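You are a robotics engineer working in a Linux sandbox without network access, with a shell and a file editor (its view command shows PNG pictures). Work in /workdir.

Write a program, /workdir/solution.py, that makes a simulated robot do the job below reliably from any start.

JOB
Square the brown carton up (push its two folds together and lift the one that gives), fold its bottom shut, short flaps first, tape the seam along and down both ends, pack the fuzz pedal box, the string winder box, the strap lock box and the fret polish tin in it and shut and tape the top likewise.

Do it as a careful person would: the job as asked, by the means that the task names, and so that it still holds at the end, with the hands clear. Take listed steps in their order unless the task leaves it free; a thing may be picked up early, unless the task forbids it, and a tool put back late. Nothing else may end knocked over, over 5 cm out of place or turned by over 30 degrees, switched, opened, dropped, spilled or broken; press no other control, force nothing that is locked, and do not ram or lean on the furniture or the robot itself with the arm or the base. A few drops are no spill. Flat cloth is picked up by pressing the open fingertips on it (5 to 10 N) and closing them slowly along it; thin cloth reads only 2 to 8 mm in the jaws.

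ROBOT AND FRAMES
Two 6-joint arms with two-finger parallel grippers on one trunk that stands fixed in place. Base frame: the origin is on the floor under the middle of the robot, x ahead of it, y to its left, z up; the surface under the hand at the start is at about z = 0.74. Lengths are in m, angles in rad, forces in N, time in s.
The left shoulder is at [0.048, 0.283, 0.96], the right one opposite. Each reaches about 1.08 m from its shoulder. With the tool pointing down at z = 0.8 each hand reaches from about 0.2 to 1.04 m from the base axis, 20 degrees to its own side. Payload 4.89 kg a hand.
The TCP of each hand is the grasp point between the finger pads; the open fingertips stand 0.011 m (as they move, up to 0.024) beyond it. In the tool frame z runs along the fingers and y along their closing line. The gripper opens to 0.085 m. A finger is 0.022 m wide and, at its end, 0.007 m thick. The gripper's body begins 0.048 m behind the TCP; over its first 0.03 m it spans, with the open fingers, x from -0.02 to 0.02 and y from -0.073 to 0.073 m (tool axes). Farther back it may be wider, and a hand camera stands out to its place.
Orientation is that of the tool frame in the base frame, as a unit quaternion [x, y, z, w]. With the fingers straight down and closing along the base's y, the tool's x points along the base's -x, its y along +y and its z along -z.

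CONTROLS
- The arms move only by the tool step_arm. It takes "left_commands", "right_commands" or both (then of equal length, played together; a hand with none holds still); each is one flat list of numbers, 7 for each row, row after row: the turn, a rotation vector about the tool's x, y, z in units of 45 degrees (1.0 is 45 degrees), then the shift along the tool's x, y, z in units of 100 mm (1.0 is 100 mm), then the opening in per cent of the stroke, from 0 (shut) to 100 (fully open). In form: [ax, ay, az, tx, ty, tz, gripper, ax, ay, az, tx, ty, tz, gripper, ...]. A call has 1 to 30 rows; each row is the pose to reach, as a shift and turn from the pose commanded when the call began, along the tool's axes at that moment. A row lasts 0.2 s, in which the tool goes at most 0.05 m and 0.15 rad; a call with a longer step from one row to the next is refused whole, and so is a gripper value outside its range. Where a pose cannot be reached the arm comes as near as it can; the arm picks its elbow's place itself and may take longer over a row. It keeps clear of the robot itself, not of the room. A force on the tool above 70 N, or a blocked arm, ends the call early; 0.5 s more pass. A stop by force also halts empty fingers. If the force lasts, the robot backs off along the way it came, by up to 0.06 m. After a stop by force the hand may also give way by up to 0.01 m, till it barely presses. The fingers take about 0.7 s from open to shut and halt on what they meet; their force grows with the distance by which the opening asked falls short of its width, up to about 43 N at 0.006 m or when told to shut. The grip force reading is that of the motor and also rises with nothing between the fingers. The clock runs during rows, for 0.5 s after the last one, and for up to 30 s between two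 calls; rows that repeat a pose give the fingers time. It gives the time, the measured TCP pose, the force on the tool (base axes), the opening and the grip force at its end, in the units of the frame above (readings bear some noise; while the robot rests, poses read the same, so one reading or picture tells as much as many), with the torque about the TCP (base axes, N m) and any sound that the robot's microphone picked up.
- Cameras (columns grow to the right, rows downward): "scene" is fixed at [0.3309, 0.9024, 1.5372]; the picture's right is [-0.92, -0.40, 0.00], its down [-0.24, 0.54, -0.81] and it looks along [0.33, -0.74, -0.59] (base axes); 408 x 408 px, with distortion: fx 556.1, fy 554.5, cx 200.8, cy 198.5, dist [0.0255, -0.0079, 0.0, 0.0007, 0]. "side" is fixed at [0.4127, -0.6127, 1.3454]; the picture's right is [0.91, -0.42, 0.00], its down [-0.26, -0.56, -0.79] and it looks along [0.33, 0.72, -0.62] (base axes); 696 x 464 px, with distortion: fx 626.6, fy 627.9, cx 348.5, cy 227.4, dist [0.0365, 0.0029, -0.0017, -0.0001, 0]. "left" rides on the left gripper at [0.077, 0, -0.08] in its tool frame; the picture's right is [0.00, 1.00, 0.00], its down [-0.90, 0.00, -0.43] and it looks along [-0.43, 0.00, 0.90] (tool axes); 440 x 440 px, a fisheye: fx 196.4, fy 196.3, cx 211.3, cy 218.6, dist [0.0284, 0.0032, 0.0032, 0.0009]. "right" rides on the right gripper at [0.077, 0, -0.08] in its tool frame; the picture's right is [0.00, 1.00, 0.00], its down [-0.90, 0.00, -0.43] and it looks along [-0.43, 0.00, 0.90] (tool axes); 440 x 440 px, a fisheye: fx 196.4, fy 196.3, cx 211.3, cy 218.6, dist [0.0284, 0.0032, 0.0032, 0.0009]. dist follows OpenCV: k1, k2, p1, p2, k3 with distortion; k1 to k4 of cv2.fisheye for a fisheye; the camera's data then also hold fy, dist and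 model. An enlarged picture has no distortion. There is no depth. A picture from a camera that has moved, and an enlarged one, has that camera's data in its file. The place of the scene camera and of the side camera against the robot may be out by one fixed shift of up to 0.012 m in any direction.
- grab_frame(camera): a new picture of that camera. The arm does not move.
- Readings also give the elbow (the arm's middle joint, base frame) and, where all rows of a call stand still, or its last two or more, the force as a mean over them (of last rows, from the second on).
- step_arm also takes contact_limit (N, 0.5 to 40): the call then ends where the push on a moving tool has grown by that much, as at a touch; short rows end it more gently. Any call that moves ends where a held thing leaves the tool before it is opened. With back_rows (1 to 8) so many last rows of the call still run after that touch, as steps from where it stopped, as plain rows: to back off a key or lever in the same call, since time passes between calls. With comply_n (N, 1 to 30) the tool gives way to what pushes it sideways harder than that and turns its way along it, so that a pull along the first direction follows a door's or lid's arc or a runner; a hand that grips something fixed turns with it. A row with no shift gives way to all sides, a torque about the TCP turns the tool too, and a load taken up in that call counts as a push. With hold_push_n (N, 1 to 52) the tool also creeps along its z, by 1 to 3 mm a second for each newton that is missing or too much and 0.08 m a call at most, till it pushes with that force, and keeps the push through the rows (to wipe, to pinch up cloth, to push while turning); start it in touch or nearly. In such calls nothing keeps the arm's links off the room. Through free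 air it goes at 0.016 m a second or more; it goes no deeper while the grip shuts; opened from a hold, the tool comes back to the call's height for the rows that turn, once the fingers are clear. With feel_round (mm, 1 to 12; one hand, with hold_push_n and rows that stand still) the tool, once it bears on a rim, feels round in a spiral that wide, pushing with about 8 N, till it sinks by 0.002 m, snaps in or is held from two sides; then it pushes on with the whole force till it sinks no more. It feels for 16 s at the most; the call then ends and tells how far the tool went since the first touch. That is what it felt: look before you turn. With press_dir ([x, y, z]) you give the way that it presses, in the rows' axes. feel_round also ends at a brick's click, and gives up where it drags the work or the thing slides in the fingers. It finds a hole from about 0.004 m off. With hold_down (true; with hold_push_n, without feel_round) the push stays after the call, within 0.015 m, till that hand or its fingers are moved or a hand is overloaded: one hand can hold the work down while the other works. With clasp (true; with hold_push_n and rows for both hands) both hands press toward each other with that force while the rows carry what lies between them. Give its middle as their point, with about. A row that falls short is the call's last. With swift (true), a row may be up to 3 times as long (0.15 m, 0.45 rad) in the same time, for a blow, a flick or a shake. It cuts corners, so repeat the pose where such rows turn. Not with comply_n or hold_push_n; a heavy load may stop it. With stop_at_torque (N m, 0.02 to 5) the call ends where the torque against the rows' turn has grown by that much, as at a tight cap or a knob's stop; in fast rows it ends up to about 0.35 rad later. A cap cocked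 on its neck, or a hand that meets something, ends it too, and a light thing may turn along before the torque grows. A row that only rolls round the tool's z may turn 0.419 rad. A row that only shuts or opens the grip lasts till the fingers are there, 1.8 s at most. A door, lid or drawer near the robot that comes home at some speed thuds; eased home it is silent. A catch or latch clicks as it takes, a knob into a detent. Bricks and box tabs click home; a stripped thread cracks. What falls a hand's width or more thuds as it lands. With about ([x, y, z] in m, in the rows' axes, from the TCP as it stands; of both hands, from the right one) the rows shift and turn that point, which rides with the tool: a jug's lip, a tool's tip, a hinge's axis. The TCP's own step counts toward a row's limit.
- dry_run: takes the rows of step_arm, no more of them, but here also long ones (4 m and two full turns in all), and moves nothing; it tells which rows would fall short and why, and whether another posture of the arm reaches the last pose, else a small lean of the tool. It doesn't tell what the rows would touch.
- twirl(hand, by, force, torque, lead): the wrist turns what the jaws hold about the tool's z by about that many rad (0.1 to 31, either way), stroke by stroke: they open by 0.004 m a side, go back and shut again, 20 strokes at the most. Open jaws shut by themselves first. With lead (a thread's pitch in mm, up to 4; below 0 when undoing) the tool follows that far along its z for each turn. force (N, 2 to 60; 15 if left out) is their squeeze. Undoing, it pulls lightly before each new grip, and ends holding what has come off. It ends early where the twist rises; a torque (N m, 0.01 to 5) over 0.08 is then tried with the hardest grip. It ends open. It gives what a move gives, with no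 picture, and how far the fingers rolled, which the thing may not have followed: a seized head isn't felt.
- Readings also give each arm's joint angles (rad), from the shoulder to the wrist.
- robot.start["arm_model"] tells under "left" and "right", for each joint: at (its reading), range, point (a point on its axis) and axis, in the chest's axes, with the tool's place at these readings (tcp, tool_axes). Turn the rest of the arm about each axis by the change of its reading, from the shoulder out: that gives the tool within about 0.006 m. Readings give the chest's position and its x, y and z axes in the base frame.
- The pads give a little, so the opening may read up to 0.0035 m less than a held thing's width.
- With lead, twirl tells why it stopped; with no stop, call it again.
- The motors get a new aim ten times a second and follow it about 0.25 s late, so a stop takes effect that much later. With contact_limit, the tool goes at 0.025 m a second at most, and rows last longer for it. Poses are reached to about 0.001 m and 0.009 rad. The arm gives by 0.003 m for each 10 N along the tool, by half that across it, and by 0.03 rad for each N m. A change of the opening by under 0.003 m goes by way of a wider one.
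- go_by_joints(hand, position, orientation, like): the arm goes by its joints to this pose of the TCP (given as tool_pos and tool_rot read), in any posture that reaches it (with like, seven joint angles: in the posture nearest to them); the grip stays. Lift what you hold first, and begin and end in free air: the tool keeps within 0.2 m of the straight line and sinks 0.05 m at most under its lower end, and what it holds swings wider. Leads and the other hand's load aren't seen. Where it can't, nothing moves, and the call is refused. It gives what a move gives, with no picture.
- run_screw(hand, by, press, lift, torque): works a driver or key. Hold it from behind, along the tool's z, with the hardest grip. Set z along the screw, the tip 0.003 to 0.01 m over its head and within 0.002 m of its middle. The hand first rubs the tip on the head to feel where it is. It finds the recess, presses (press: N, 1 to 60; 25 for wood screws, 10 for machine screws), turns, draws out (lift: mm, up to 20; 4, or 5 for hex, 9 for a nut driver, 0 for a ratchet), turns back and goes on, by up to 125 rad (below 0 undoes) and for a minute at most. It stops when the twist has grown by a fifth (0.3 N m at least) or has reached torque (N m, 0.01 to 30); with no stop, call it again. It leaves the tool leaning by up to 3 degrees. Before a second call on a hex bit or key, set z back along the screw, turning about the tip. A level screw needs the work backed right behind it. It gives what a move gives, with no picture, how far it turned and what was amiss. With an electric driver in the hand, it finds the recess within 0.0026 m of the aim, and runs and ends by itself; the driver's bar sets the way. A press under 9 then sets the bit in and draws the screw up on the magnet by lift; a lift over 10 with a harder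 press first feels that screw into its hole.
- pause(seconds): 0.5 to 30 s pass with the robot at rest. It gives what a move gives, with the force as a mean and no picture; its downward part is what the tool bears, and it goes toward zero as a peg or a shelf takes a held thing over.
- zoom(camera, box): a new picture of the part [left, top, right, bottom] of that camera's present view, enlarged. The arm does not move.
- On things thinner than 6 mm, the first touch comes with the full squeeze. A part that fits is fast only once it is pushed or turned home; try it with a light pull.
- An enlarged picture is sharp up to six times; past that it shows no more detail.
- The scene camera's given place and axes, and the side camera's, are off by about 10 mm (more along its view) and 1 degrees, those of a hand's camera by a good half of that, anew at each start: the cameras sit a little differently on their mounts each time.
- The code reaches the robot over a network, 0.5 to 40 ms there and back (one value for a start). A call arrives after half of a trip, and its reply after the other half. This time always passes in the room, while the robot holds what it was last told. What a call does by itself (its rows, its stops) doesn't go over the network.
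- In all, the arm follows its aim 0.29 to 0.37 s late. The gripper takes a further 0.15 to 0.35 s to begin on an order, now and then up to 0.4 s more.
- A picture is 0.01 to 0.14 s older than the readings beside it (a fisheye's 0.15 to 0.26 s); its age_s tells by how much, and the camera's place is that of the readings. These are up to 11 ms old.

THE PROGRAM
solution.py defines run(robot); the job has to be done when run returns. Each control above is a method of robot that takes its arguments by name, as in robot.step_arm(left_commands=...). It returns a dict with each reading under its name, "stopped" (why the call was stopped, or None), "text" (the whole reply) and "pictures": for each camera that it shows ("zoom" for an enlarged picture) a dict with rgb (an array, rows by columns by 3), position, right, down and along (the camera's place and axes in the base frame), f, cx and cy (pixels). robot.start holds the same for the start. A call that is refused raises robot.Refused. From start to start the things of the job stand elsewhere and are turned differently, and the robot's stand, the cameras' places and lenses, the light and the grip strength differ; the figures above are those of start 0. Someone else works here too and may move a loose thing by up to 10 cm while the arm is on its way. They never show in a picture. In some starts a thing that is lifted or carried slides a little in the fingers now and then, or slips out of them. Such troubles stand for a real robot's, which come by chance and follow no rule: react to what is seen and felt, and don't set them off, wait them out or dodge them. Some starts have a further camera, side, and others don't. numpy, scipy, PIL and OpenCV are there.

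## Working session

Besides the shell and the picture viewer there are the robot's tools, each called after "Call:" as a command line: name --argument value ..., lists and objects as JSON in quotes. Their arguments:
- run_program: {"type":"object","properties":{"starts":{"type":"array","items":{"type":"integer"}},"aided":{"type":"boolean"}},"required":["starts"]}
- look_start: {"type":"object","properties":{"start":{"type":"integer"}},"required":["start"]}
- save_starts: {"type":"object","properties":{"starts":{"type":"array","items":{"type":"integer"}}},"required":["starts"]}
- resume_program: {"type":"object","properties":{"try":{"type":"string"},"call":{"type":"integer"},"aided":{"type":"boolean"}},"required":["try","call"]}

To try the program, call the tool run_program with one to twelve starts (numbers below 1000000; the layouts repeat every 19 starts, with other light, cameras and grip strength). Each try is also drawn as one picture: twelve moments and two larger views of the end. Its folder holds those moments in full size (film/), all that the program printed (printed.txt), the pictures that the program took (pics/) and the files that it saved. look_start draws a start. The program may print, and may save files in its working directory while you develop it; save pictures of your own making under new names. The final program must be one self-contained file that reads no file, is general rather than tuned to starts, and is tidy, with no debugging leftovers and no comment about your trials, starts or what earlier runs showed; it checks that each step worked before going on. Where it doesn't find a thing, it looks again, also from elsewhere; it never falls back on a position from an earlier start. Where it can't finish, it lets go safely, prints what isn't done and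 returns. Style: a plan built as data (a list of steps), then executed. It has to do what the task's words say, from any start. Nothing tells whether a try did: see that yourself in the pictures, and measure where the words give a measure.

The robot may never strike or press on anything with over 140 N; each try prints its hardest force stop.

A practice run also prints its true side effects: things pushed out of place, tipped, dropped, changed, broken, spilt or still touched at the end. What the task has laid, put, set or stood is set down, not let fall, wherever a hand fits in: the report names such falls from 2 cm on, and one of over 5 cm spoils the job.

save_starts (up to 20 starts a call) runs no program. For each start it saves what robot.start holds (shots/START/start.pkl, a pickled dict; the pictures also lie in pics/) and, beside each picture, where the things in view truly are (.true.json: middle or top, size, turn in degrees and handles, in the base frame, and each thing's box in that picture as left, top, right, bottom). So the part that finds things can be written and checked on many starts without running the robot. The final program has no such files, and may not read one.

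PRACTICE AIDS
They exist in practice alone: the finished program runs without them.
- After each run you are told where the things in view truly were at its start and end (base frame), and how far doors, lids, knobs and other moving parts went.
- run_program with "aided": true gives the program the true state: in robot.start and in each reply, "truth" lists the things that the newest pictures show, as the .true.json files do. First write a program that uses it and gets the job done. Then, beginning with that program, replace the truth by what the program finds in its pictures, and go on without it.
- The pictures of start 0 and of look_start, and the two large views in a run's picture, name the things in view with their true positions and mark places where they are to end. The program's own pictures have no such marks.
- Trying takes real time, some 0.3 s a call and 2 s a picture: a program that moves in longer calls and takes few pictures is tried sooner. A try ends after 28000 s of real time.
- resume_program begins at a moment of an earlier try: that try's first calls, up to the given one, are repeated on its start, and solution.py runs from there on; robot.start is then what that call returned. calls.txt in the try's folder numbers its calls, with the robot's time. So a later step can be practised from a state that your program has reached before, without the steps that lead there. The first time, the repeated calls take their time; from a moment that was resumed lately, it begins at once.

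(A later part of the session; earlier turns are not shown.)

```bash
cd /workdir && cat src/b_model.py src/c_eyes.py
```

```text
# ---------------------------------------------------------------- the things of the job

LENGTH, WIDTH, CARD = 0.200, 0.140, 0.0035      # the carton inside, and the card's thickness
FLAP = 0.071
HINGE = {"near": 0.0465, "far": 0.0465, "left": 0.0505, "right": 0.0505}    # from the walls' middle
LYING = axes(Y, -Z)                             # the tube on its side, bottom end toward the robot


def block(T, half):
    """The corners of a box."""
    return at(T, np.array(list(product((-1, 1), repeat=3))) * half)


def disc(T, radius):
    return at(T, [(radius * cos(a), radius * sin(a), 0) for a in range(0, 360, 15)])


class Carton(namedtuple("Carton", "stance x y yaw skew near far left right", defaults=[0.0] * 5)):
    """How the carton stands, how far it is out of square, and how far its upper flaps are folded in.

    It rests on its "side" (flat at a skew of 90), on its open "flaps", on an "end" or on its "bottom".
    """

    def base(self):
        return on_bench(self.x, self.y, self.yaw)

    def frame(self):
        """The middle of the walls; x runs along the seam and z toward the upper flaps."""
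        if self.stance == "side":
            return self.base() @ shift(0, -WIDTH / 2 * sin(self.skew), CARD + WIDTH / 2 * cos(self.skew)) @ LYING
        if self.stance == "end":
            return self.base() @ shift(0, 0, LENGTH / 2 + CARD) @ turn(Y, -90) @ turn(Z, self.skew)
        return self.base() @ shift(0, 0, HINGE["left"] + (FLAP if self.stance == "flaps" else CARD / 2))

    def top(self):
        """The middle of the outer face of the upper flaps, once they are shut."""
        return self.frame() @ shift(0, 0, HINGE["left"] + CARD / 2)

    def floor(self):
        return self.base() @ shift(0, 0, 2 * CARD)

    def wall(self, name):
        """The middle of a wall, with x outward."""
        s = 1 if name in ("far", "left") else -1
        if name in ("near", "far"):
            middle, heading = s * LENGTH / 2 * X, 90 - 90 * s - self.skew
        else:
            middle, heading = s * WIDTH / 2 * np.array([sin(self.skew), cos(self.skew), 0]), 90 * s
        return self.frame() @ shift(middle) @ turn(Z, heading) @ shift(CARD / 2, 0, 0)

    def crease(self, name):
        return self.wall(name) @ shift(0, 0, HINGE[name])

    def panels(self):
        """Walls and flaps as (pose, half sizes)."""
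        under = 0 if self.stance in ("side", "flaps") else 90
        out = []
        for name, hinge in HINGE.items():
            F = self.wall(name)
            half = (WIDTH if name in ("near", "far") else LENGTH) / 2
            out.append((F, np.array([CARD / 2, half, hinge])))
            for end, fold in ((1, getattr(self, name)), (-1, under)):
                leaf = shift(0, 0, end * hinge) @ turn(Y, -end * fold) @ shift(0, 0, end * FLAP / 2)
                out.append((F @ leaf, np.array([CARD / 2, half - 0.003, FLAP / 2])))
        return out

    def solids(self):
        return [block(panel, half - 0.0005) for panel, half in self.panels()]

    def height(self):
        return {"side": WIDTH * cos(self.skew) + 0.01, "flaps": 0.243, "end": 0.207, "bottom": 0.174}[self.stance]


# The colour is (hue, its leeway, least saturation). Each thing has its place in the carton: `x` along
# the seam, and to the left or (below 0) the right by a tilt of the hand, as great as its width allows.
Item = namedtuple("Item", "name size round colour x tilt")
ITEMS = (
    Item("fuzz pedal box", (0.105, 0.055, 0.042), False, (275, 25, 0.2), 0.040, 10),
    Item("string winder box", (0.100, 0.040, 0.030), False, (215, 20, 0.35), 0.042, -17),
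    Item("strap lock box", (0.070, 0.046, 0.026), False, (22, 13, 0.65), -0.054, -19),
    Item("fret polish tin", (0.051, 0.051, 0.030), True, (135, 35, 0.25), -0.045, 14),
)


def item_solids(item, lying, top_only=False):
    """Its coloured parts: all of a box; of a tin, the label on the lid and the body under the lid's rim."""
    top, half = lying @ shift(0, 0, item.size[2]), np.array(item.size) / 2 * [1, 1, not top_only]
    if not item.round:
        return [block(top @ shift(0, 0, -half[2]), half)]
    body = np.vstack([disc(lying @ shift(0, 0, z), half[0] - 0.001) for z in (0, item.size[2] - 0.011)])
    return [disc(top, half[0] - 0.003)] + [body] * (not top_only)


# The gun's frame lies in its handle, with x toward the roller and z up as it rests on the bench.
GUN_HALF, HANDLE_WIDTH = 0.029, 0.022
HUB, HUB_RADIUS = np.array([0.134, 0.026, 0.02]), 0.037
ROLLER, ROLLER_RADIUS = np.array([0.235, -0.0335, 0.0]), 0.012
GUN_GIVE = np.array([0.00035, 0.0016, 0.0016])      # m per N at the roller
GUN_GRASP = shift(0.03, 0, 0.002) @ turn(Y, -45) @ axes(-X, Y)


def gun_solids(gun):
    """Its red parts: the handle and the face of the hub."""
    return [block(gun @ shift(0.006, 0, 0), [0.063, HANDLE_WIDTH / 2, 0.014]), disc(gun @ shift(HUB), HUB_RADIUS)]


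def gun_on(x, z, facing, lead, newtons):
    """The gun, heading for -x with its handle leading by `lead`, and its roller bearing on (x, 0, z).

    The surface there faces that far up from +x. The pose allows for how the arm gives to the push.
    """
    normal, attitude = np.array([cos(facing), 0, sin(facing)]), turn(Y, -lead) @ axes(-Z, X)
    give = at(attitude, GUN_GIVE * (newtons * normal @ attitude[:3, :3]))
    return place([x, 0, z] + ROLLER_RADIUS * normal - give, attitude, ROLLER)


# ---------------------------------------------------------------- where the hands take hold

def fold_stop(flat, lean, squeeze):
    """Left hand: the fingertips' edge behind the left fold, their heels just off the bench."""
    return flat @ place([0, LENGTH / 2 - squeeze, 0.022 * sin(lean)], upright(90, lean), [-0.011, 0, tip(40)])


def fold_lift(flat, opened, squeeze, height=0.0):
    """Right hand: the fingertips' edge in the right fold, which takes it up along its arc."""
    y, z = -LENGTH / 2 - WIDTH * cos(opened) + squeeze, 0.004 + height + WIDTH * sin(opened)
    return flat @ place([0, y, z], upright(-90, 12), [-0.011, 0, tip(30)])


def fold_push(flat, opened, squeeze):
    """Right hand: the fingers' sides on the raised fold, leaning over it so as to keep the carton down."""
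    lean = np.interp(opened, [30, 85, 97, 115], [0, 42, 42, 56])
    reach, proud = WIDTH - squeeze, CARD * max(sin(lean), sin(opened - lean))
    y, z = -LENGTH / 2 - reach * cos(opened) - proud * cos(lean), CARD + reach * sin(opened) + proud * sin(lean)
    return flat @ place([0, y, z], upright(-90, lean, 90), [-0.011, 0, tip(30) - 0.008])


def clasp(hand, half, lean, squeeze):
    """Two fingertips on a side wall, in a frame between the walls with y through them."""
    s = SIDE[hand]
    return place([0, s * (half - squeeze), 0], turn(Y, -58) @ upright(90 * s, lean), [-0.011, 0, tip(60)])


def straddle(top, lean):
    """Left hand: a fingertip on each long flap, toward the near end."""
    return top @ place([-0.06, 0, 0], upright(180, lean), [0.011, 0, tip(68)])


def beside_seam(top, lean):
    """Left hand: shut fingertips on the left flap, clear of the tape."""
    return top @ place([0, 0.058, 0], upright(105, lean), [0.011, 0, tip(0)])


def riding(crease, fold, attitude, hold, by_edge):
    """Shut fingertips that take a flap along, and end on its face `hold` from the crease.

    Taking it by its edge presses the carton down, which keeps it from sliding away.
    """
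    along, out = np.array([-sin(fold), 0, cos(fold)]), np.array([cos(fold), 0, sin(fold)])
    slope = attitude[:3, 2] @ along
    if by_edge and slope < 0:
        press = np.interp(-slope, [0.2, 0.7], [0, 0.004])
        return crease @ place(along * (FLAP - press) + out * CARD / 2 * sin(fold), attitude, [0, 0, tip(0)])
    corner = min(product((-0.011, 0.011), (-0.007, 0.007), [tip(0)]), key=lambda c: attitude[:3, :3] @ c @ out)
    radius = np.interp(slope, [0, 0.5], [FLAP - 0.011, hold])
    return crease @ place(along * radius + out * CARD / 2, attitude, [corner[0], 0, tip(0)])


# ---------------------------------------------------------------- seeing

def camera_pose(picture):
    right = unit(picture["right"])
    return shift(picture["position"]) @ axes(right, unit(np.cross(picture["along"], right)))


def ramp(value, none, full):
    return np.clip((value - none) / (full - none), 0, 1)


def sample(image, points):
    """The image's values at pixel positions (rows x columns x 2)."""
    if not points.size:
        return np.zeros(points.shape[:2] + image.shape[2:])
    return cv2.remap(image, points.astype(np.float32), None, cv2.INTER_LINEAR, borderMode=cv2.BORDER_REPLICATE)


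class View:
    """A picture without distortion, and the camera that took it."""

    def __init__(self, hand, picture, tool, error, white):
        self.hand, self.tool, self.given = hand, tool, camera_pose(picture)
        self.f, self.centre = picture["f"], np.array([picture["cx"], picture["cy"]])
        self.rgb = cv2.GaussianBlur(picture["rgb"].astype(np.float32), (0, 0), 0.8) / np.float32(white)
        self.allow_for(error)

    def allow_for(self, error):
        """Take in by how much the camera sits off its given place on the tool."""
        self.camera = self.tool @ error @ inv(self.tool) @ self.given
        self.inward = inv(self.camera)

    def project(self, points):
        p = at(self.inward, points)
        return self.centre + self.f * p[..., :2] / np.maximum(p[..., 2:], 0.02)

    def rays(self, pixels):
        flat = (np.asarray(pixels, float) - self.centre) / self.f
        return np.concatenate([flat, np.ones_like(flat[..., :1])], -1) @ self.camera[:3, :3].T

    def on_level(self, pixel, z):
        ray = self.rays(pixel)
        return self.camera[:3, 3] + ray * (z - self.camera[2, 3]) / ray[2]

    def cover(self, solids, scale=1.0):
        """Which pixels the solids cover."""
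        mask = np.zeros(np.round(np.multiply(self.rgb.shape[:2], scale)).astype(int), np.uint8)
        for corners in solids:
            pixels = ((self.project(corners) + 0.5) * scale - 0.5) * 16
            cv2.fillConvexPoly(mask, cv2.convexHull(pixels.astype(np.int32)), 1, shift=4)
        return mask

    def colours(self, points):
        """The logarithms of red, green and blue at points in space."""
        return np.log(sample(self.rgb, self.project(np.reshape(points, (1, -1, 3))))[0] + 4).T

    def shows(self, solids):
        """The share of the solids' corners that lie in the picture."""
        pixels = self.project(np.vstack(solids))
        return ((pixels > 0) & (pixels < self.rgb.shape[1::-1])).all(1).mean()

    def brown(self):
        """For each pixel, from 0 to 1, how much it looks like card or tape."""
        r, g, b = np.moveaxis(np.log(cv2.GaussianBlur(self.rgb, (0, 0), 1) + 4), 2, 0)
        return np.minimum(ramp(r - b, 0.34, 0.48), ramp(g - b, 0.12, 0.22)) * ramp(r - g, 0.04, 0.12)

    def tinted(self, hue, within, saturation, print_px, lit=1):
        """For each pixel, how much it has that colour; print up to that size, or enclosed by it, is painted over."""
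        h, s, v = np.moveaxis(cv2.cvtColor(self.rgb, cv2.COLOR_RGB2HSV), 2, 0)
        like = np.minimum(ramp(np.abs(wrap(h - hue)), within + 5, within - 5), ramp(s, 0.7 * saturation, saturation))
        brush = cv2.getStructuringElement(cv2.MORPH_ELLIPSE, (int(print_px) | 1,) * 2)
        like = cv2.morphologyEx((like * lit * ramp(v, 20, 35)).astype(np.float32), cv2.MORPH_CLOSE, brush)
        rims, _ = cv2.findContours((like > 0.5).astype(np.uint8), cv2.RETR_EXTERNAL, cv2.CHAIN_APPROX_SIMPLE)
        return np.maximum(like, cv2.erode(cv2.drawContours(np.zeros_like(like), rims, -1, 1, cv2.FILLED), None))


class Fit:
    """Lays a thing's outline over the patches of its colour in some views.

    `solids` gives the corners of the thing's convex parts for a vector of numbers, which are sought.
    """

    def __init__(self, solids, views, maps):
        self.solids, self.views, self.maps = solids, views, maps
        self.small = [cv2.resize(m, None, fx=0.25, fy=0.25, interpolation=cv2.INTER_AREA) - 0.5 for m in maps]

    def overlap(self, numbers):
        solids = self.solids(numbers)
        return sum(float((v.cover(solids, 0.25) * m).sum()) for v, m in zip(self.views, self.small))

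    def filled(self, numbers):
        """The share of the thing that shows its colour, in the view where that is least."""
        covers = [view.cover(self.solids(numbers)) for view in self.views]
        return min((likeness * cover).sum() / max(1, cover.sum()) for likeness, cover in zip(self.maps, covers))

    def rough(self, numbers, steps):
        """Climb, in ever shorter steps, to where the thing covers most of its colour."""
        numbers = np.array(numbers, float)
        best = self.overlap(numbers), numbers
        moves = [sign * row for row in np.diag(steps) if row.any() for sign in (1, -1)]
        for scale in (1, 0.5, 0.25, 0.12):
            for _ in range(20):
                top = max(((self.overlap(n), n) for n in (best[1] + scale * m for m in moves)), key=lambda t: t[0])
                if top[0] <= best[0]:
                    break
                best = top
        return best

    def outline(self, view, solids):
        """Points along the outline: the two corners each lies between, how far between, and its normal."""
        pixels, marks, first = view.project(np.vstack(solids)), [], 0
        for corners in solids:
            hull = first + cv2.convexHull(pixels[first:first + len(corners)].astype(np.float32), returnPoints=False)[:, 0]
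            for i, j in zip(hull, np.roll(hull, -1)):
                n = int(min(np.linalg.norm(pixels[j] - pixels[i]) / 5 + 0.7, 100))
                marks += [(i, j, (k + 0.5) / n) for k in range(n)]
            first += len(corners)
        i, j, s = np.reshape(marks, (-1, 3)).T
        i, j, s = i.astype(int), j.astype(int), s[:, None]
        along = pixels[j] - pixels[i]
        normal = along[:, ::-1] * [1, -1] / np.linalg.norm(along, axis=1, keepdims=True)
        point = pixels[i] + s * along
        beyond = sample(view.cover(solids), point[:, None] + normal[:, None] * np.array([[2.], [5], [8]]))
        keep = ~beyond.any(1) & ((point > 4) & (point < np.subtract(view.rgb.shape[1::-1], 5))).all(1)
        return i[keep], j[keep], s[keep], normal[keep], point[keep]

    def edges(self, view, likeness, point, normal, reach):
        """How far out along each normal the colour ends (px), or nan where it does not."""
        offsets = np.arange(-reach - 5.0, reach + 6)
        line = point[:, None] + normal[:, None] * offsets[:, None]
        drop = cv2.filter2D(sample(likeness, line), -1, np.array([[1, 1, 1, 1, 0, -1, -1, -1, -1]]) / 4)
        slope = np.linalg.norm(np.gradient(sample(view.rgb, line), axis=1), axis=2)
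        rows = np.arange(len(point))
        k = 5 + (drop - 0.1 * np.abs(offsets) / reach)[:, 5:-5].argmax(1)
        clear = drop[rows, k] > 0.35
        k = k - 3 + (slope[rows[:, None], k[:, None] + np.arange(-3, 4)] * [.5, .8, 1, 1, 1, .8, .5]).argmax(1)
        near = slope[rows[:, None], k[:, None] + np.arange(-2, 3)] ** 2 + 1e-6
        return np.where(clear, offsets[k] + near @ np.arange(-2, 3) / near.sum(1), np.nan)

    def fine(self, numbers, leeway):
        """Draw the outline onto the edges. Gives the numbers and the share of the outline that met one."""
        start, leeway = np.array(numbers, float), np.array(leeway, float)
        change = np.zeros(len(start))
        for reach in (12, 7, 4, 3):
            solids, found, total = self.solids(start + change * leeway), [], 0
            for view, likeness in zip(self.views, self.maps):
                i, j, s, normal, point = self.outline(view, solids)
                if len(point):
                    out = self.edges(view, likeness, point, normal, reach)
                    ok, total = np.isfinite(out), total + len(out)
                    found.append((view, i[ok], j[ok], s[ok], normal[ok], ((point * normal).sum(1) + out)[ok]))
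            if sum(len(f[1]) for f in found) < 15:
                return start, 0.0

            def misses(change):
                corners, rows = np.vstack(self.solids(start + change * leeway)), []
                for view, i, j, s, normal, goal in found:
                    pixels = view.project(corners)
                    rows.append(((pixels[i] * (1 - s) + pixels[j] * s) * normal).sum(1) - goal)
                return np.concatenate(rows + [change])

            best = least_squares(misses, change, loss="cauchy", f_scale=reach / 3, max_nfev=8)
            change = best.x
        return start + change * leeway, (np.abs(best.fun[:-len(start)]) < 2).sum() / total


def spot(solids, views, colour, height, yaws, near, within):
    """The pose on the bench near a place at which a thing fits best into one of the views, or None."""
    found = []
    for view in views:
        likeness = colour(view)
        fit = Fit(lambda numbers: solids(on_bench(*numbers)), [view], [likeness])
        _, _, stats, centres = cv2.connectedComponentsWithStats((likeness > 0.5).astype(np.uint8))
        for area, centre in sorted(zip(stats[1:, 4], map(tuple, centres[1:])), reverse=True)[:12]:
            x, y, _ = view.on_level(centre, BENCH + height)
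            whole = view.cover(fit.solids([x, y, 0])).sum()
            if np.hypot(x - near[0], y - near[1]) > within or not 0.15 * whole < area < 2 * whole:
                continue
            _, numbers = max((fit.rough([x, y, yaw], [0.016, 0.016, 16]) for yaw in yaws), key=lambda t: t[0])
            numbers, share = fit.fine(numbers, [0.01, 0.01, 10])
            found.append((share * fit.filled(numbers) * view.shows(fit.solids(numbers)), numbers))
    worth, numbers = max(found, key=lambda t: t[0], default=(0, None))
    if DEBUG: note('spot', '%.2f' % worth, len(found))
    return on_bench(*numbers) if worth > 0.45 else None


def likeness_of_light(carton, view, brown, lit):
    """How well the picture agrees with this carton, whose faces are the brighter the more they face up."""
    pixels = np.stack(np.meshgrid(*(np.arange(2, n, 5) for n in view.rgb.shape[1::-1])), -1).reshape(-1, 2)
    rays, depth, upward = view.rays(pixels), np.full(len(pixels), np.inf), np.zeros(len(pixels))
    for panel, half in carton.panels():
        eye, way = at(inv(panel), view.camera[:3, 3]), rays @ panel[:3, :3]
        far = -eye[0] / way[:, 0]
        hit = (far > 0) & (far < depth) & (np.abs(eye + way * far[:, None])[:, 1:] < half[1:]).all(1)
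        depth[hit], upward[hit] = far[hit], panel[2, 0] * np.sign(eye[0])
    seen = np.isfinite(depth)
    column, row = pixels[seen].T
    unlike = np.abs(ramp(view.rgb[row, column, 1] / lit, 0.35, 0.75) - ramp(upward[seen], 0.15, 0.85))
    return (brown[row, column] * (1 - 0.35 * unlike) - 0.5).sum()


class Eyes:
    """Finds the things of the job with the two hand cameras."""

    def __init__(self, arms):
        self.arms = arms
        start = arms.reply["pictures"]
        self.lens = {h: (start[h]["f"], np.array([start[h]["cx"], start[h]["cy"]])) for h in HANDS}
        self.mount = {h: inv(arms.pose(h)) @ camera_pose(start[h]) for h in HANDS}
        self.error = dict.fromkeys(HANDS, np.eye(4))
        self.white = dict.fromkeys(HANDS, np.ones(3))
        self.lit = {}               # how bright card that faces up is to each camera

    def facing(self, target, eye, camera=180):
        """The TCP pose with the camera at `eye`, at that azimuth from the fingers, and the target in clear view."""
        away = np.subtract(eye, target)
        slant = np.degrees(np.arctan2(np.hypot(*away[:2]), away[2]))
        attitude = upright(0, 0.7 * slant, azimuth(away)) @ turn(Z, -camera)
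        return place(eye, attitude, self.mount["left"][:3, 3])

    def picture(self, hand, points, margin):
        """An enlarged picture of some points and of what lies within `margin` of them."""
        f, centre = self.lens[hand]
        tool = self.arms.pose(hand)
        p = at(inv(tool @ self.mount[hand]), np.vstack(points))
        off = np.hypot(p[:, 0], p[:, 1])[:, None]
        pixels = centre + f * np.arctan2(off, p[:, 2:]) * p[:, :2] / off
        half = np.clip(np.ptp(pixels, axis=0).max() / 2 + f * np.arctan(margin / np.linalg.norm(p.mean(0))), 40, 150)
        middle = np.clip((pixels.min(0) + pixels.max(0)) / 2, half, 440 - half)
        reply = self.arms.robot.zoom(camera=hand, box=[int(v) for v in (*(middle - half), *(middle + half))])
        return View(hand, reply["pictures"]["zoom"], tool, self.error[hand], self.white[hand])

    def balance(self, view, region):
        """Take the grey of the bench, which fills most of a region, for this camera's white."""
        r, g, b = view.colours(region)
        grey = (np.abs(r - g) < 0.13) & (np.abs(b - g) < 0.16) & (g > np.log(80))
        if grey.any():
            cast = np.exp([np.median((r - g)[grey]), 0, np.median((b - g)[grey])])
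            self.white[view.hand] = self.white[view.hand] * cast
            view.rgb /= np.float32(cast)

    def bench_edge(self, view, y):
        """Where the grey of the bench begins, ahead of the robot and about that y; or None."""
        xs, firsts = np.arange(0.35, 0.95, 0.002), []
        for line in y + np.arange(-0.15, 0.15, 0.01):
            r, g, b = view.colours([(x, line, BENCH) for x in xs])
            grey = (np.abs(r - g) < 0.1) & (np.abs(b - g) < 0.1) & (g > np.log(75))
            firsts += list(xs[np.flatnonzero(np.convolve(grey, np.ones(8), "valid") == 8)[:1]])
        return np.percentile(firsts, 25) if len(firsts) > 10 else None

    def flat_carton(self, views, near, within):
        """The carton as it lies flat, or None."""
        def lying(middle):
            return Carton("side", *at(middle, [0, WIDTH / 2, 0])[:2], wrap(yaw_of(middle)), 88)

        found = spot(lambda T: lying(T).solids(), views, View.brown, 0.005, (-25, 0, 25), near, within)
        return None if found is None else lying(found)

    def gun(self, views, near, within):
        """How the tape gun lies, or None."""
        from_hub = shift(-HUB[0], -HUB[1], GUN_HALF)
        found = spot(lambda T: gun_solids(T @ from_hub), views, lambda view: view.tinted(2, 12, 0.25, 3),
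                     GUN_HALF + HUB[2], range(0, 360, 30), near, within)
        return None if found is None else found @ from_hub

    def item(self, item, views, near, within, hidden=(), packed=False):
        """How a thing to pack lies, or None. What the `hidden` solids cover is left out.

        In the carton only its top is lit well enough to tell its colour.
        """
        def colour(view):
            print_px = 0.016 * view.f / np.linalg.norm(view.camera[:3, 3] - [*near[:2], BENCH])
            lit = ramp(view.rgb.max(2) / self.lit[view.hand], 0.42, 0.55) if packed else 1
            return view.tinted(*item.colour, print_px, lit) * (1 - view.cover(hidden))

        return spot(lambda T: item_solids(item, raised(T, 2 * CARD * packed), packed), views, colour, item.size[2],
                    (0,) if item.round else (0, 60, 120), near, within)

    def calibrate(self, flat, views):
        """Find the flat carton together with how each camera sits on its hand; None if they do not agree."""
        def solids(numbers):
            for hand, off in zip(HANDS, numbers[3:].reshape(2, 6)):
                slip = shift(off[:3])
                slip[:3, :3] = cv2.Rodrigues(off[3:])[0]
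                self.error[hand] = self.mount[hand] @ slip @ inv(self.mount[hand])
            for view in views:
                view.allow_for(self.error[view.hand])
            return Carton("side", *numbers[:3], 88).solids()

        fit = Fit(solids, views, [view.brown() for view in views])
        _, numbers = fit.rough([*flat[1:4]] + [0] * 12, [0.016, 0.016, 6] + [0.006, 0.006, 0.008, 0, 0, 0] * 2)
        numbers, share = fit.fine(numbers, [0.02, 0.02, 5] + ([0.005] * 3 + [0.008] * 3) * 2)
        card = solids(numbers)
        if DEBUG: note('calibrate', '%.2f' % share, fm(numbers[3:] * 1000))
        if share < 0.8:
            return None
        for hand in HANDS:
            self.lit[hand] = np.median(np.concatenate([v.rgb[v.cover(card) > 0, 1] for v in views if v.hand == hand]))
        return Carton("side", *numbers[:3], 88)

    def carton(self, guess, views):
        """How well the carton is seen near the guess, from 0 to 1, and the carton as it is there."""
        lying = guess.stance == "side"
        fit = Fit(lambda numbers: Carton(guess.stance, *numbers).solids(), views, [view.brown() for view in views])
        free = np.array([not lying and fold < 80 for fold in guess[5:]])
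        _, numbers = fit.rough(guess[1:], [0.02, 0.02, 8, 12 * lying, 0, 0, *(free[2:] * (np.array(guess[7:]) > 20) * 30)])
        numbers, share = fit.fine(numbers, [0.02, 0.02, 8, 5, *2 * free])
        return share * fit.filled(numbers), Carton(guess.stance, *numbers)

    def fold(self, carton, name, views):
        """Roughly how far a flap is folded in, as told by its outline and the light on it."""
        browns = [view.brown() for view in views]
        return max(range(0, 81, 10), key=lambda fold: sum(
            likeness_of_light(carton._replace(**{name: fold}), view, brown, self.lit[view.hand])
            for view, brown in zip(views, browns)))

    def taped(self, carton, view):
        """For points along the seam and then down the near wall, whether it is redder there than to either side."""
        line = [(x, 0) for x in np.linspace(-0.095, 0.095, 20)]
        line += [(-LENGTH / 2 - CARD, -z) for z in np.linspace(0.01, 0.035, 6)]
        red = {}
        for y in (-0.05, -0.007, 0.007, 0.05):
            r, g, _ = view.colours(at(carton.top(), [(x, y + dy, z) for x, z in line for dy in (-0.002, 0, 0.002)]))
            red[y] = (r - g).reshape(-1, 3).mean(1)
        covered = np.minimum(red[-0.007] - red[-0.05], red[0.007] - red[0.05]) > 0.04
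        if DEBUG: note('taped', ''.join('.#'[int(k)] for k in covered))
        return covered
```

```bash
cd /workdir && sed -n 1,330p src/d_job.py
```

```text
# ---------------------------------------------------------------- the job

# From where a camera looks at the carton or at a thing on the bench: first, and if it must look again.
LOOKOUTS = ((-0.12, 0.19, 0.25), (-0.20, 0.14, 0.33), (-0.08, 0.25, 0.37))
OVERLOOKS = ((-0.10, 0.03, 0.26), (-0.20, 0.05, 0.32), (-0.08, 0.15, 0.38))
OVERBEND = 134          # degrees from flat, for walls that spring back to square


class Job:
    """The steps, each with a check that tells whether it worked."""

    def __init__(self, robot):
        self.arms = Arms(robot)
        self.eyes = Eyes(self.arms)
        self.attempt = 0
        self.edge = None            # x of the bench's near edge
        self.lane = None            # y of the free strip between the gun and the things to pack
        self.carton = None          # as last seen, or as it should be by now
        self.earlier = None         # as it stood before a move that has not been checked yet
        self.goal = None            # (x, y, yaw) to which it is being slid
        self.views = []             # in which it was last seen
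        self.calibrated = False
        self.gun = None             # where it lies, or lay
        self.seam = None            # the top of the carton, as felt with the roller
        self.unrolled = False       # whether tape was heard to unroll on the far wall, which no camera sees
        self.items = {}             # where the things to pack were last seen on the bench
        self.packed = {}            # where those are that went into the carton
        self.carried = None         # the pose in which the left hand took the thing that it carries

    # ---- getting about

    def route(self, hand, goal):
        """Poses that lead to the goal over the top of the carton."""
        level = BENCH + max(0.13, self.carton.height() + 0.06)
        ends = (self.arms.aim[hand], goal)
        return [drawn_in(hand, raised(T, max(0, level - T[2, 3]))) for T in ends] + [goal]

    def go(self, left=None, right=None, grips=None):
        goals = {h: self.route(h, T) for h, T in zip(HANDS, (left, right)) if T is not None}
        self.arms.travel(**goals, grips=grips)

    def lookout(self, hand, offset=LOOKOUTS[0]):
        """Where a hand has the carton in its camera's view."""
        target = np.array([*self.carton.frame()[:2, 3], BENCH + self.carton.height() - 0.05])
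        return drawn_in(hand, self.eyes.facing(target, target + np.multiply(offset, [1, SIDE[hand], 1])))

    def aside(self, hand):
        """Where a hand waits while the other works on the carton."""
        return shift(-0.03, 0.15 * SIDE[hand], 0) @ self.lookout(hand)

    def bring_over(self, hand, point, offset):
        """Bring a camera over a point, and the other hand out of its way."""
        eye = point + np.multiply(offset, [1, SIDE[hand], 1])
        eye[2] = max(eye[2], BENCH + self.carton.height() + 0.13 * (abs(eye[1] - self.carton.y) < 0.22))
        self.go(**{h: drawn_in(h, self.eyes.facing(point, eye)) if h == hand else self.aside(h) for h in HANDS})

    def look_at(self, hand, point, offset, margin):
        self.bring_over(hand, point, offset)
        return self.eyes.picture(hand, [point], margin)

    def inspect(self, hands=HANDS):
        """Find the carton again, from elsewhere if need be."""
        guesses = [c for c in (self.carton, self.earlier) if c]
        for k, offset in enumerate(LOOKOUTS):
            self.go(**{h: self.lookout(h, offset) for h in hands})
            self.views = [self.eyes.picture(h, self.carton.solids(), 0.025 + 0.08 * k) for h in hands]
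            share, seen = max(self.eyes.carton(guess, self.views) for guess in guesses)
            if DEBUG: seen_carton(self, share, seen)
            near = min(np.hypot(seen.x - guess.x, seen.y - guess.y) for guess in guesses) < 0.2
            if share > 0.5 and near and min(view.shows(seen.solids()) for view in self.views) > 0.85:
                self.carton, self.earlier = seen, None
                return seen
        raise Lost("the carton is not to be seen as it should be")

    def let_go(self):
        """Set down what the hands hold and draw them back into the free."""
        arms = self.arms
        if self.holds_gun():
            arms.nudge("right", 0, 0, 0.08, speed=0.05)
            self.put_gun_back()
        elif "right" in arms.holding:
            arms.fingers("right", 30)
        if "left" in arms.holding:
            arms.nudge("left", 0, 0, max(0, BENCH + 0.2 - arms.aim["left"][2, 3]))
            self.go(left=raised(self.carried, 0.02))
            arms.touch("left", raised(self.carried, -0.005), 2)
            arms.fingers("left", min(100, (arms.gap("left") + 0.014) / STROKE))
        arms.move(**{h: drawn_in(h, backed(arms.aim[h], 0.04)) for h in HANDS}, speed=0.05)
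        if self.carton:
            self.go(**{h: self.lookout(h) for h in HANDS})

    # ---- finding the things

    def survey(self):
        arms, eyes, views = self.arms, self.eyes, []
        eye_x, eye_z, spread = ((0.55, 1.2, 0), (0.62, 1.16, 0.08), (0.45, 1.25, -0.05))[self.attempt]
        middles = {"left": np.array([0.78, 0.05 + spread, BENCH]), "right": np.array([0.78, -0.3 - spread, BENCH])}
        arms.travel(**{h: drawn_in(h, eyes.facing(p, [eye_x, 1.4 * p[1] + 0.1, eye_z])) for h, p in middles.items()})
        for hand, middle in middles.items():
            views.append(eyes.picture(hand, [middle], 0.36))
            eyes.balance(views[-1], [(x, y, BENCH) for x in np.arange(0.6, 0.9, 0.005) for y in np.arange(-0.5, 0.1, 0.005)])
        self.carton = eyes.flat_carton(views, (0.75, -0.2), 0.4) or self.carton
        gun = eyes.gun(views, (0.85, -0.45), 0.4)
        if gun is not None:
            self.gun, self.lane = gun, gun[1, 3] + 0.333
            self.edge = eyes.bench_edge(views[1], gun[1, 3] + 0.05) or self.edge
        if DEBUG: seen_bench(self)

    def has_seen_bench(self):
        return bool(self.carton and self.edge)

    def calibrate(self):
        """Learn how the hand cameras sit from several views of the flat carton."""
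        middle, views = self.carton.frame()[:3, 3], []
        self.go(**{h: self.lookout(h, LOOKOUTS[2]) for h in HANDS})
        for hand in HANDS:
            s = SIDE[hand]
            for offset, camera in (([-0.22, 0.05 * s, 0.24], 180), ([-0.03, 0.20 * s, 0.23], 75 * s),
                                   ([-0.12, -0.04 * s, 0.27], -100 * s)):
                self.go(**{hand: drawn_in(hand, self.eyes.facing(middle, middle + offset, camera))})
                views.append(self.eyes.picture(hand, self.carton.solids(), 0.1 if self.attempt else 0.025))
            self.go(**{hand: self.lookout(hand, LOOKOUTS[2])})
        flat = self.eyes.calibrate(self.carton, views)
        self.calibrated, self.carton = flat is not None, flat or self.carton
        if DEBUG: seen_carton(self, 1, self.carton, 'calibrate')

    def is_calibrated(self):
        return self.calibrated

    # ---- squaring up

    def draw_clear(self):
        """Slide the flat carton to where both hands have room at its folds."""
        self.goal = (self.edge + 0.07, self.lane, 0)
        arms, flat, goal = self.arms, self.carton.base(), on_bench(*self.goal)
        tips = {}
        for hand, y in zip(HANDS, (0.05, -0.16)):
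            toward = azimuth(shoulder(hand) - at(flat, [0, y, 0]))
            tips[hand] = easiest(hand, [[F @ place([0, y, 0.012], upright(180, lean, toward), [0, 0, tip(0)])
                                         for F in (flat, goal)] for lean in (0, 10, 20, 30)])
        self.go(**{h: raised(tips[h][0], 0.015) for h in HANDS}, grips=dict.fromkeys(HANDS, 0))
        for hand in HANDS:
            if not arms.touch(hand, raised(tips[hand][0], -0.014)):
                raise Trouble("the fingers did not meet the flat carton")
            arms.nudge(hand, 0, 0, -0.003, speed=0.02)
        arms.must(**{h: [blend(flat, goal, s) @ inv(flat) @ arms.aim[h] for s in (0.33, 0.67, 1)] for h in HANDS},
                  speed=0.05, rest=2)
        self.earlier, self.carton = self.carton, Carton("side", *self.goal, self.carton.skew)

    def is_in_place(self):
        c, (x, y, yaw) = self.inspect(), self.goal
        return np.hypot(c.x - x, c.y - y) < 0.02 and abs(c.yaw - yaw) < 7

    def part_layers(self):
        """Push the two folds together and lift the right one, which is the one that gives."""
        arms, flat, harder = self.arms, self.carton.base(), 0.0015 * self.attempt
        wide = {"left": fold_stop(flat, 8, -0.008), "right": fold_lift(flat, 2, -0.01)}
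        self.go(**{h: raised(wide[h], 0.02) for h in HANDS}, grips={"left": 40, "right": 30})
        arms.ease(**wide, rest=2)
        arc = [(opened, push + harder) for opened, push in ((2, .005), (9.5, .005), (9.5, .008), (18, .006), (30, .003))]
        arms.must(left=[fold_stop(flat, 8, push) for _, push in arc], right=[fold_lift(flat, *a) for a in arc],
                  speed=0.015, rest=2)
        arc = ((38, 0.003), (45, 0.002), (35, -0.002), (25, -0.004), (15, -0.008), (15, -0.015))
        arms.must(left=[fold_stop(flat, 8, push) for push in (0.002, 0.002, 0, 0, 0, -0.008)],
                  right=[fold_lift(flat, *a) for a in arc], speed=0.035)
        self.carton = self.carton._replace(skew=75)

    def is_parted(self):
        return self.inspect().skew < 83

    def raise_walls(self):
        """Push the right fold on till the walls stand, and bend them well past square, as they spring back."""
        arms, flat, rest = self.arms, self.carton.base(), 90 - self.carton.skew
        if rest < 70:
            wide = {"left": fold_stop(flat, 24, -0.01), "right": fold_push(flat, rest, -0.012)}
            self.go(**{h: raised(wide[h], 0.02) for h in HANDS}, grips={"left": 40, "right": 30})
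            arms.ease(**wide)
            room = np.clip(self.lane - 0.02 - self.carton.y, -0.03, 0)
            slid = {a: flat @ shift(0, room * ramp(a, rest + 15, rest + 55), 0) for a in np.linspace(rest, 97, 12)}
            arms.must(left=[fold_stop(F, 24, np.interp(a, [25, 70], [0.003, -0.002])) for a, F in slid.items()],
                      right=[fold_push(F, a, np.interp(a, [80, 97], [0.004, 0.008])) for a, F in slid.items()],
                      speed=0.04, rest=2)
            flat, rest = slid[97], 97
            clear = shift(0, 0.012, 0.004) @ arms.aim["left"]
            arms.travel(left=[clear, shift(0, 0.02, 0.06) @ clear, shift(0, 0.08, 0) @ self.aside("left")])
        else:
            self.go(shift(0, 0.08, 0) @ self.aside("left"), raised(fold_push(flat, rest, -0.012), 0.02), grips={"right": 30})
            arms.ease(right=fold_push(flat, rest, -0.012))
        self.carton = self.carton._replace(x=flat[0, 3], y=flat[1, 3], skew=0)
        arms.must(right=[fold_push(flat, a, 0.008) for a in np.linspace(rest, OVERBEND + self.attempt, 10)], speed=0.04, rest=30)
        if DEBUG: note([t['now'] for t in arms.reply.get('truth', []) if 'wall' in t['name']])
        arms.must(right=[fold_push(flat, a, np.interp(a, [80, 130], [-0.01, 0])) for a in range(130, 70, -8)], speed=0.06)

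    def is_square(self):
        return abs(self.inspect().skew) < 4 + 2 * self.attempt

    # ---- turning the carton

    def tip_over(self, stance):
        """Clasp the carton's sides and tip its near end up by a quarter turn."""
        arms, c = self.arms, self.carton
        start, after = c.frame(), (self.edge + 0.11, self.lane)
        half = (LENGTH if c.stance == "side" else WIDTH) / 2 + CARD
        grip = shift(start[:3, 3]) @ turn(Z, c.yaw) @ shift(-0.02 * (c.stance == "end"), 0, 0.02 * (c.stance == "side"))
        corners, carried = at(inv(start), np.vstack(c.solids())), {}
        for s in np.linspace(0, 1, 9):
            T = turn(Z, -c.yaw * s) @ turn(grip[:3, 1], 90 * s) @ shift(-start[:3, 3]) @ start
            x, y = start[:2, 3] * (1 - s) + np.array(after) * s
            carried[s] = shift(x, y, BENCH + 0.012 - at(T, corners)[:, 2].min()) @ T @ inv(start) @ grip

        def hands(frames, squeeze):
            """The hands start steep, which keeps the forearms high, and lean out as they need more reach."""
            return {h: [F @ clasp(h, half, 30 + {"left": 22, "right": 14}[h] * s, squeeze) for s, F in frames] for h in HANDS}

        wide = hands([(0, grip)], -0.018)
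        self.go(**{h: shift(0, 0.02 * SIDE[h], 0.05) @ wide[h][0] for h in HANDS}, grips=dict.fromkeys(HANDS, 60))
        arms.ease(**wide)
        arms.must(**hands([(0, grip)], 0.005), speed=0.03, rest=3)
        if min(SIDE[h] * arms.force(h)[1] for h in HANDS) < 4:
            raise Trouble("the hands did not get hold of the carton")
        self.earlier, self.carton = c, Carton(stance, *after, -90 * (stance == "flaps"))
        arms.must(**hands(carried.items(), 0.005), rate=0.3, rest=2)
        down = raised(carried[1], -0.014)
        arms.must(**hands([(1, down)], 0.005), speed=0.02, rest=2)
        arms.must(**{h: hands([(1, down)], -0.012)[h] + hands([(1, raised(down, 0.04))], -0.04)[h] for h in HANDS}, speed=0.05)

    def stands_on(self, stance):
        return self.inspect().stance == stance

    def slide_to(self, x, y, yaw):
        """Pinch the upright long flap on the right and slide the carton by it.

        In a long turn the other side lags behind; a last stroke along the flap sets the carton square again.
        """
        arms, c = self.arms, self.carton
        self.goal, goal, options = (x, y, yaw), on_bench(x, y, yaw), []
        short = goal @ shift(-0.042 * ramp(yaw - c.yaw, 10, 50), 0, 0)
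        for camera, lean in product((-90, 90), (0, 15, 30)):
            pinch = inv(c.base()) @ c.crease("right") @ turn(Y, -c.right) @ place(
                [0, 0, FLAP - 0.012], upright(camera, lean, -90))
            options.append([blend(c.base(), short, s) @ pinch for s in np.linspace(0, 1, 7)] + [goal @ pinch])
        way = easiest("right", options)
        self.go(self.aside("left"), raised(way[0], 0.05), grips={"right": 45})
        arms.ease(right=way[0])
        arms.take("right", CARD)
        self.earlier, self.carton = c, c._replace(x=x, y=y, yaw=yaw)
        arms.must(right=[raised(T, 0.002) for T in way] + way[-1:], speed=0.06, rate=0.4, rest=2)
        arms.fingers("right", 30)
        arms.nudge("right", 0, 0, 0.05)

    def set_for_taping(self):
        """Slide the carton to where both arms can follow its seam."""
        def room(goal):
            top = Carton(self.carton.stance, *goal).top()
            return min(0.012, slack("left", straddle(top, 45)), slack("left", beside_seam(top, 50)), *(
                slack("right", top @ gun_on(*station, 0) @ GUN_GRASP)
                for station in ((0.125, 0.05, 0, 13), (-0.11, -0.03, 180, 56), (-0.14, -0.056, 180, 45))))

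        goals = product((0, 0.025), (0.125, 0.135, 0.145), (-13, -18, -23))
        self.slide_to(*max(((self.edge + x, self.lane + y, yaw) for y, x, yaw in goals), key=room))

    def set_for_packing(self):
        room = min(T[1, 3] - item.size[0] / 2 for item, T in self.items.items()) - WIDTH / 2 - 0.045
        self.slide_to(np.clip(0.67, self.edge + 0.05, self.edge + 0.1), np.clip(room, self.lane, self.lane + 0.08), 0)

    # ---- folding

    def ride(self, hand, name, end, attitudes, hold, by_edge=True):
        """Fold a flap in along its arc, taking it by its edge or else from well outside."""
        crease, first = self.carton.crease(name), min(getattr(self.carton, name), 2) if by_edge else -20
        ways = [[riding(crease, a, attitude(a), hold, by_edge) for a in np.linspace(first, end, 17)] for attitude in attitudes]
        above, *way = easiest(hand, [[backed(way[0], 0.02)] + way for way in ways])
        self.go(**{hand: above}, grips={hand: 0})
        if by_edge:
            self.arms.touch(hand, backed(way[0], -0.006))
        self.arms.must(**{hand: way}, speed=0.04, rest=2)

    def fold_short(self, name):
        """Fold a short flap in well past level, as it springs back."""
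        self.go(left=self.aside("left"))
        self.ride("right", name, 120, [lambda a, k=k: upright(180 * (name == "far"), k) for k in (5, 15, 25)], 0.05)
        self.carton = self.carton._replace(**{name: 61}, skew=0)
        self.arms.nudge("right", 0, 0, 0.08)

    def is_folded(self, name):
        fold = self.eyes.fold(self.inspect(), name, self.views)
        if DEBUG: note('fold', name, fold)
        return fold > 50

    def fold_long(self):
        """Keep the short flaps down with two spread fingers, and bring the long ones over them."""
        arms = self.arms
        spread = self.carton.top() @ place([0, -0.04, -0.004], upright(-90), [0, 0, tip(100)])
        self.go(self.aside("left"), raised(spread, 0.06), grips={"right": 100})
        arms.must(right=raised(spread, -0.003), speed=0.04, rest=2)
        self.ride("left", "left", 90, [lambda a, k=k: turn(X, -k) @ upright(0, np.interp(a, [0, 55], [20, 35]))
                                       for k in (0, 10, 20, 30)], 0.04)
        arms.lean_on("left", 12)
        arms.nudge("right", 0, 0, 0.11)
        self.ride("right", "right", 90, [lambda a, k=k: turn(X, k) @ upright(0, np.interp(a, [0, 55], [20, 35]))
                                         for k in (0, 10, 20)], 0.055, by_edge=False)
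        self.carton = self.carton._replace(near=88, far=88, left=52, right=44)
        arms.must(**{h: shift(0, 0.04 * SIDE[h], 0.06) @ arms.aim[h] for h in HANDS}, speed=0.05)

    def are_long_flaps_in(self):
        c = self.inspect()
        if DEBUG: note('fold', [self.eyes.fold(c, name, self.views) for name in HANDS])
        return all(self.eyes.fold(c, name, self.views) > 30 for name in HANDS)

    # ---- taping

    def take_gun(self):
        arms = self.arms
        for k, offset in enumerate(OVERLOOKS):
            middle = at(self.gun, [0.07, 0, 0])
            view = self.look_at("right", middle, np.multiply(offset, [1, 0.5, 1.08]), 0.25 if k else 0.17)
            gun = self.eyes.gun([view], middle, 0.3)
            if DEBUG: seen_gun(self, gun)
            if gun is not None:
                break
        else:
            raise Lost("the tape gun is not to be seen")
        self.gun, grasp = gun, gun @ GUN_GRASP
        self.go(right=backed(grasp, 0.07), grips={"right": 80})
        arms.ease(right=grasp)
        arms.take("right", HANDLE_WIDTH)
        arms.must(right=raised(grasp, 0.06), speed=0.06, rest=4)
        if DEBUG: note('gun torque', fm(np.array(arms.reply['right_ft_torque']) @ gun[:3, :3], 2))

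    def holds_gun(self):
```

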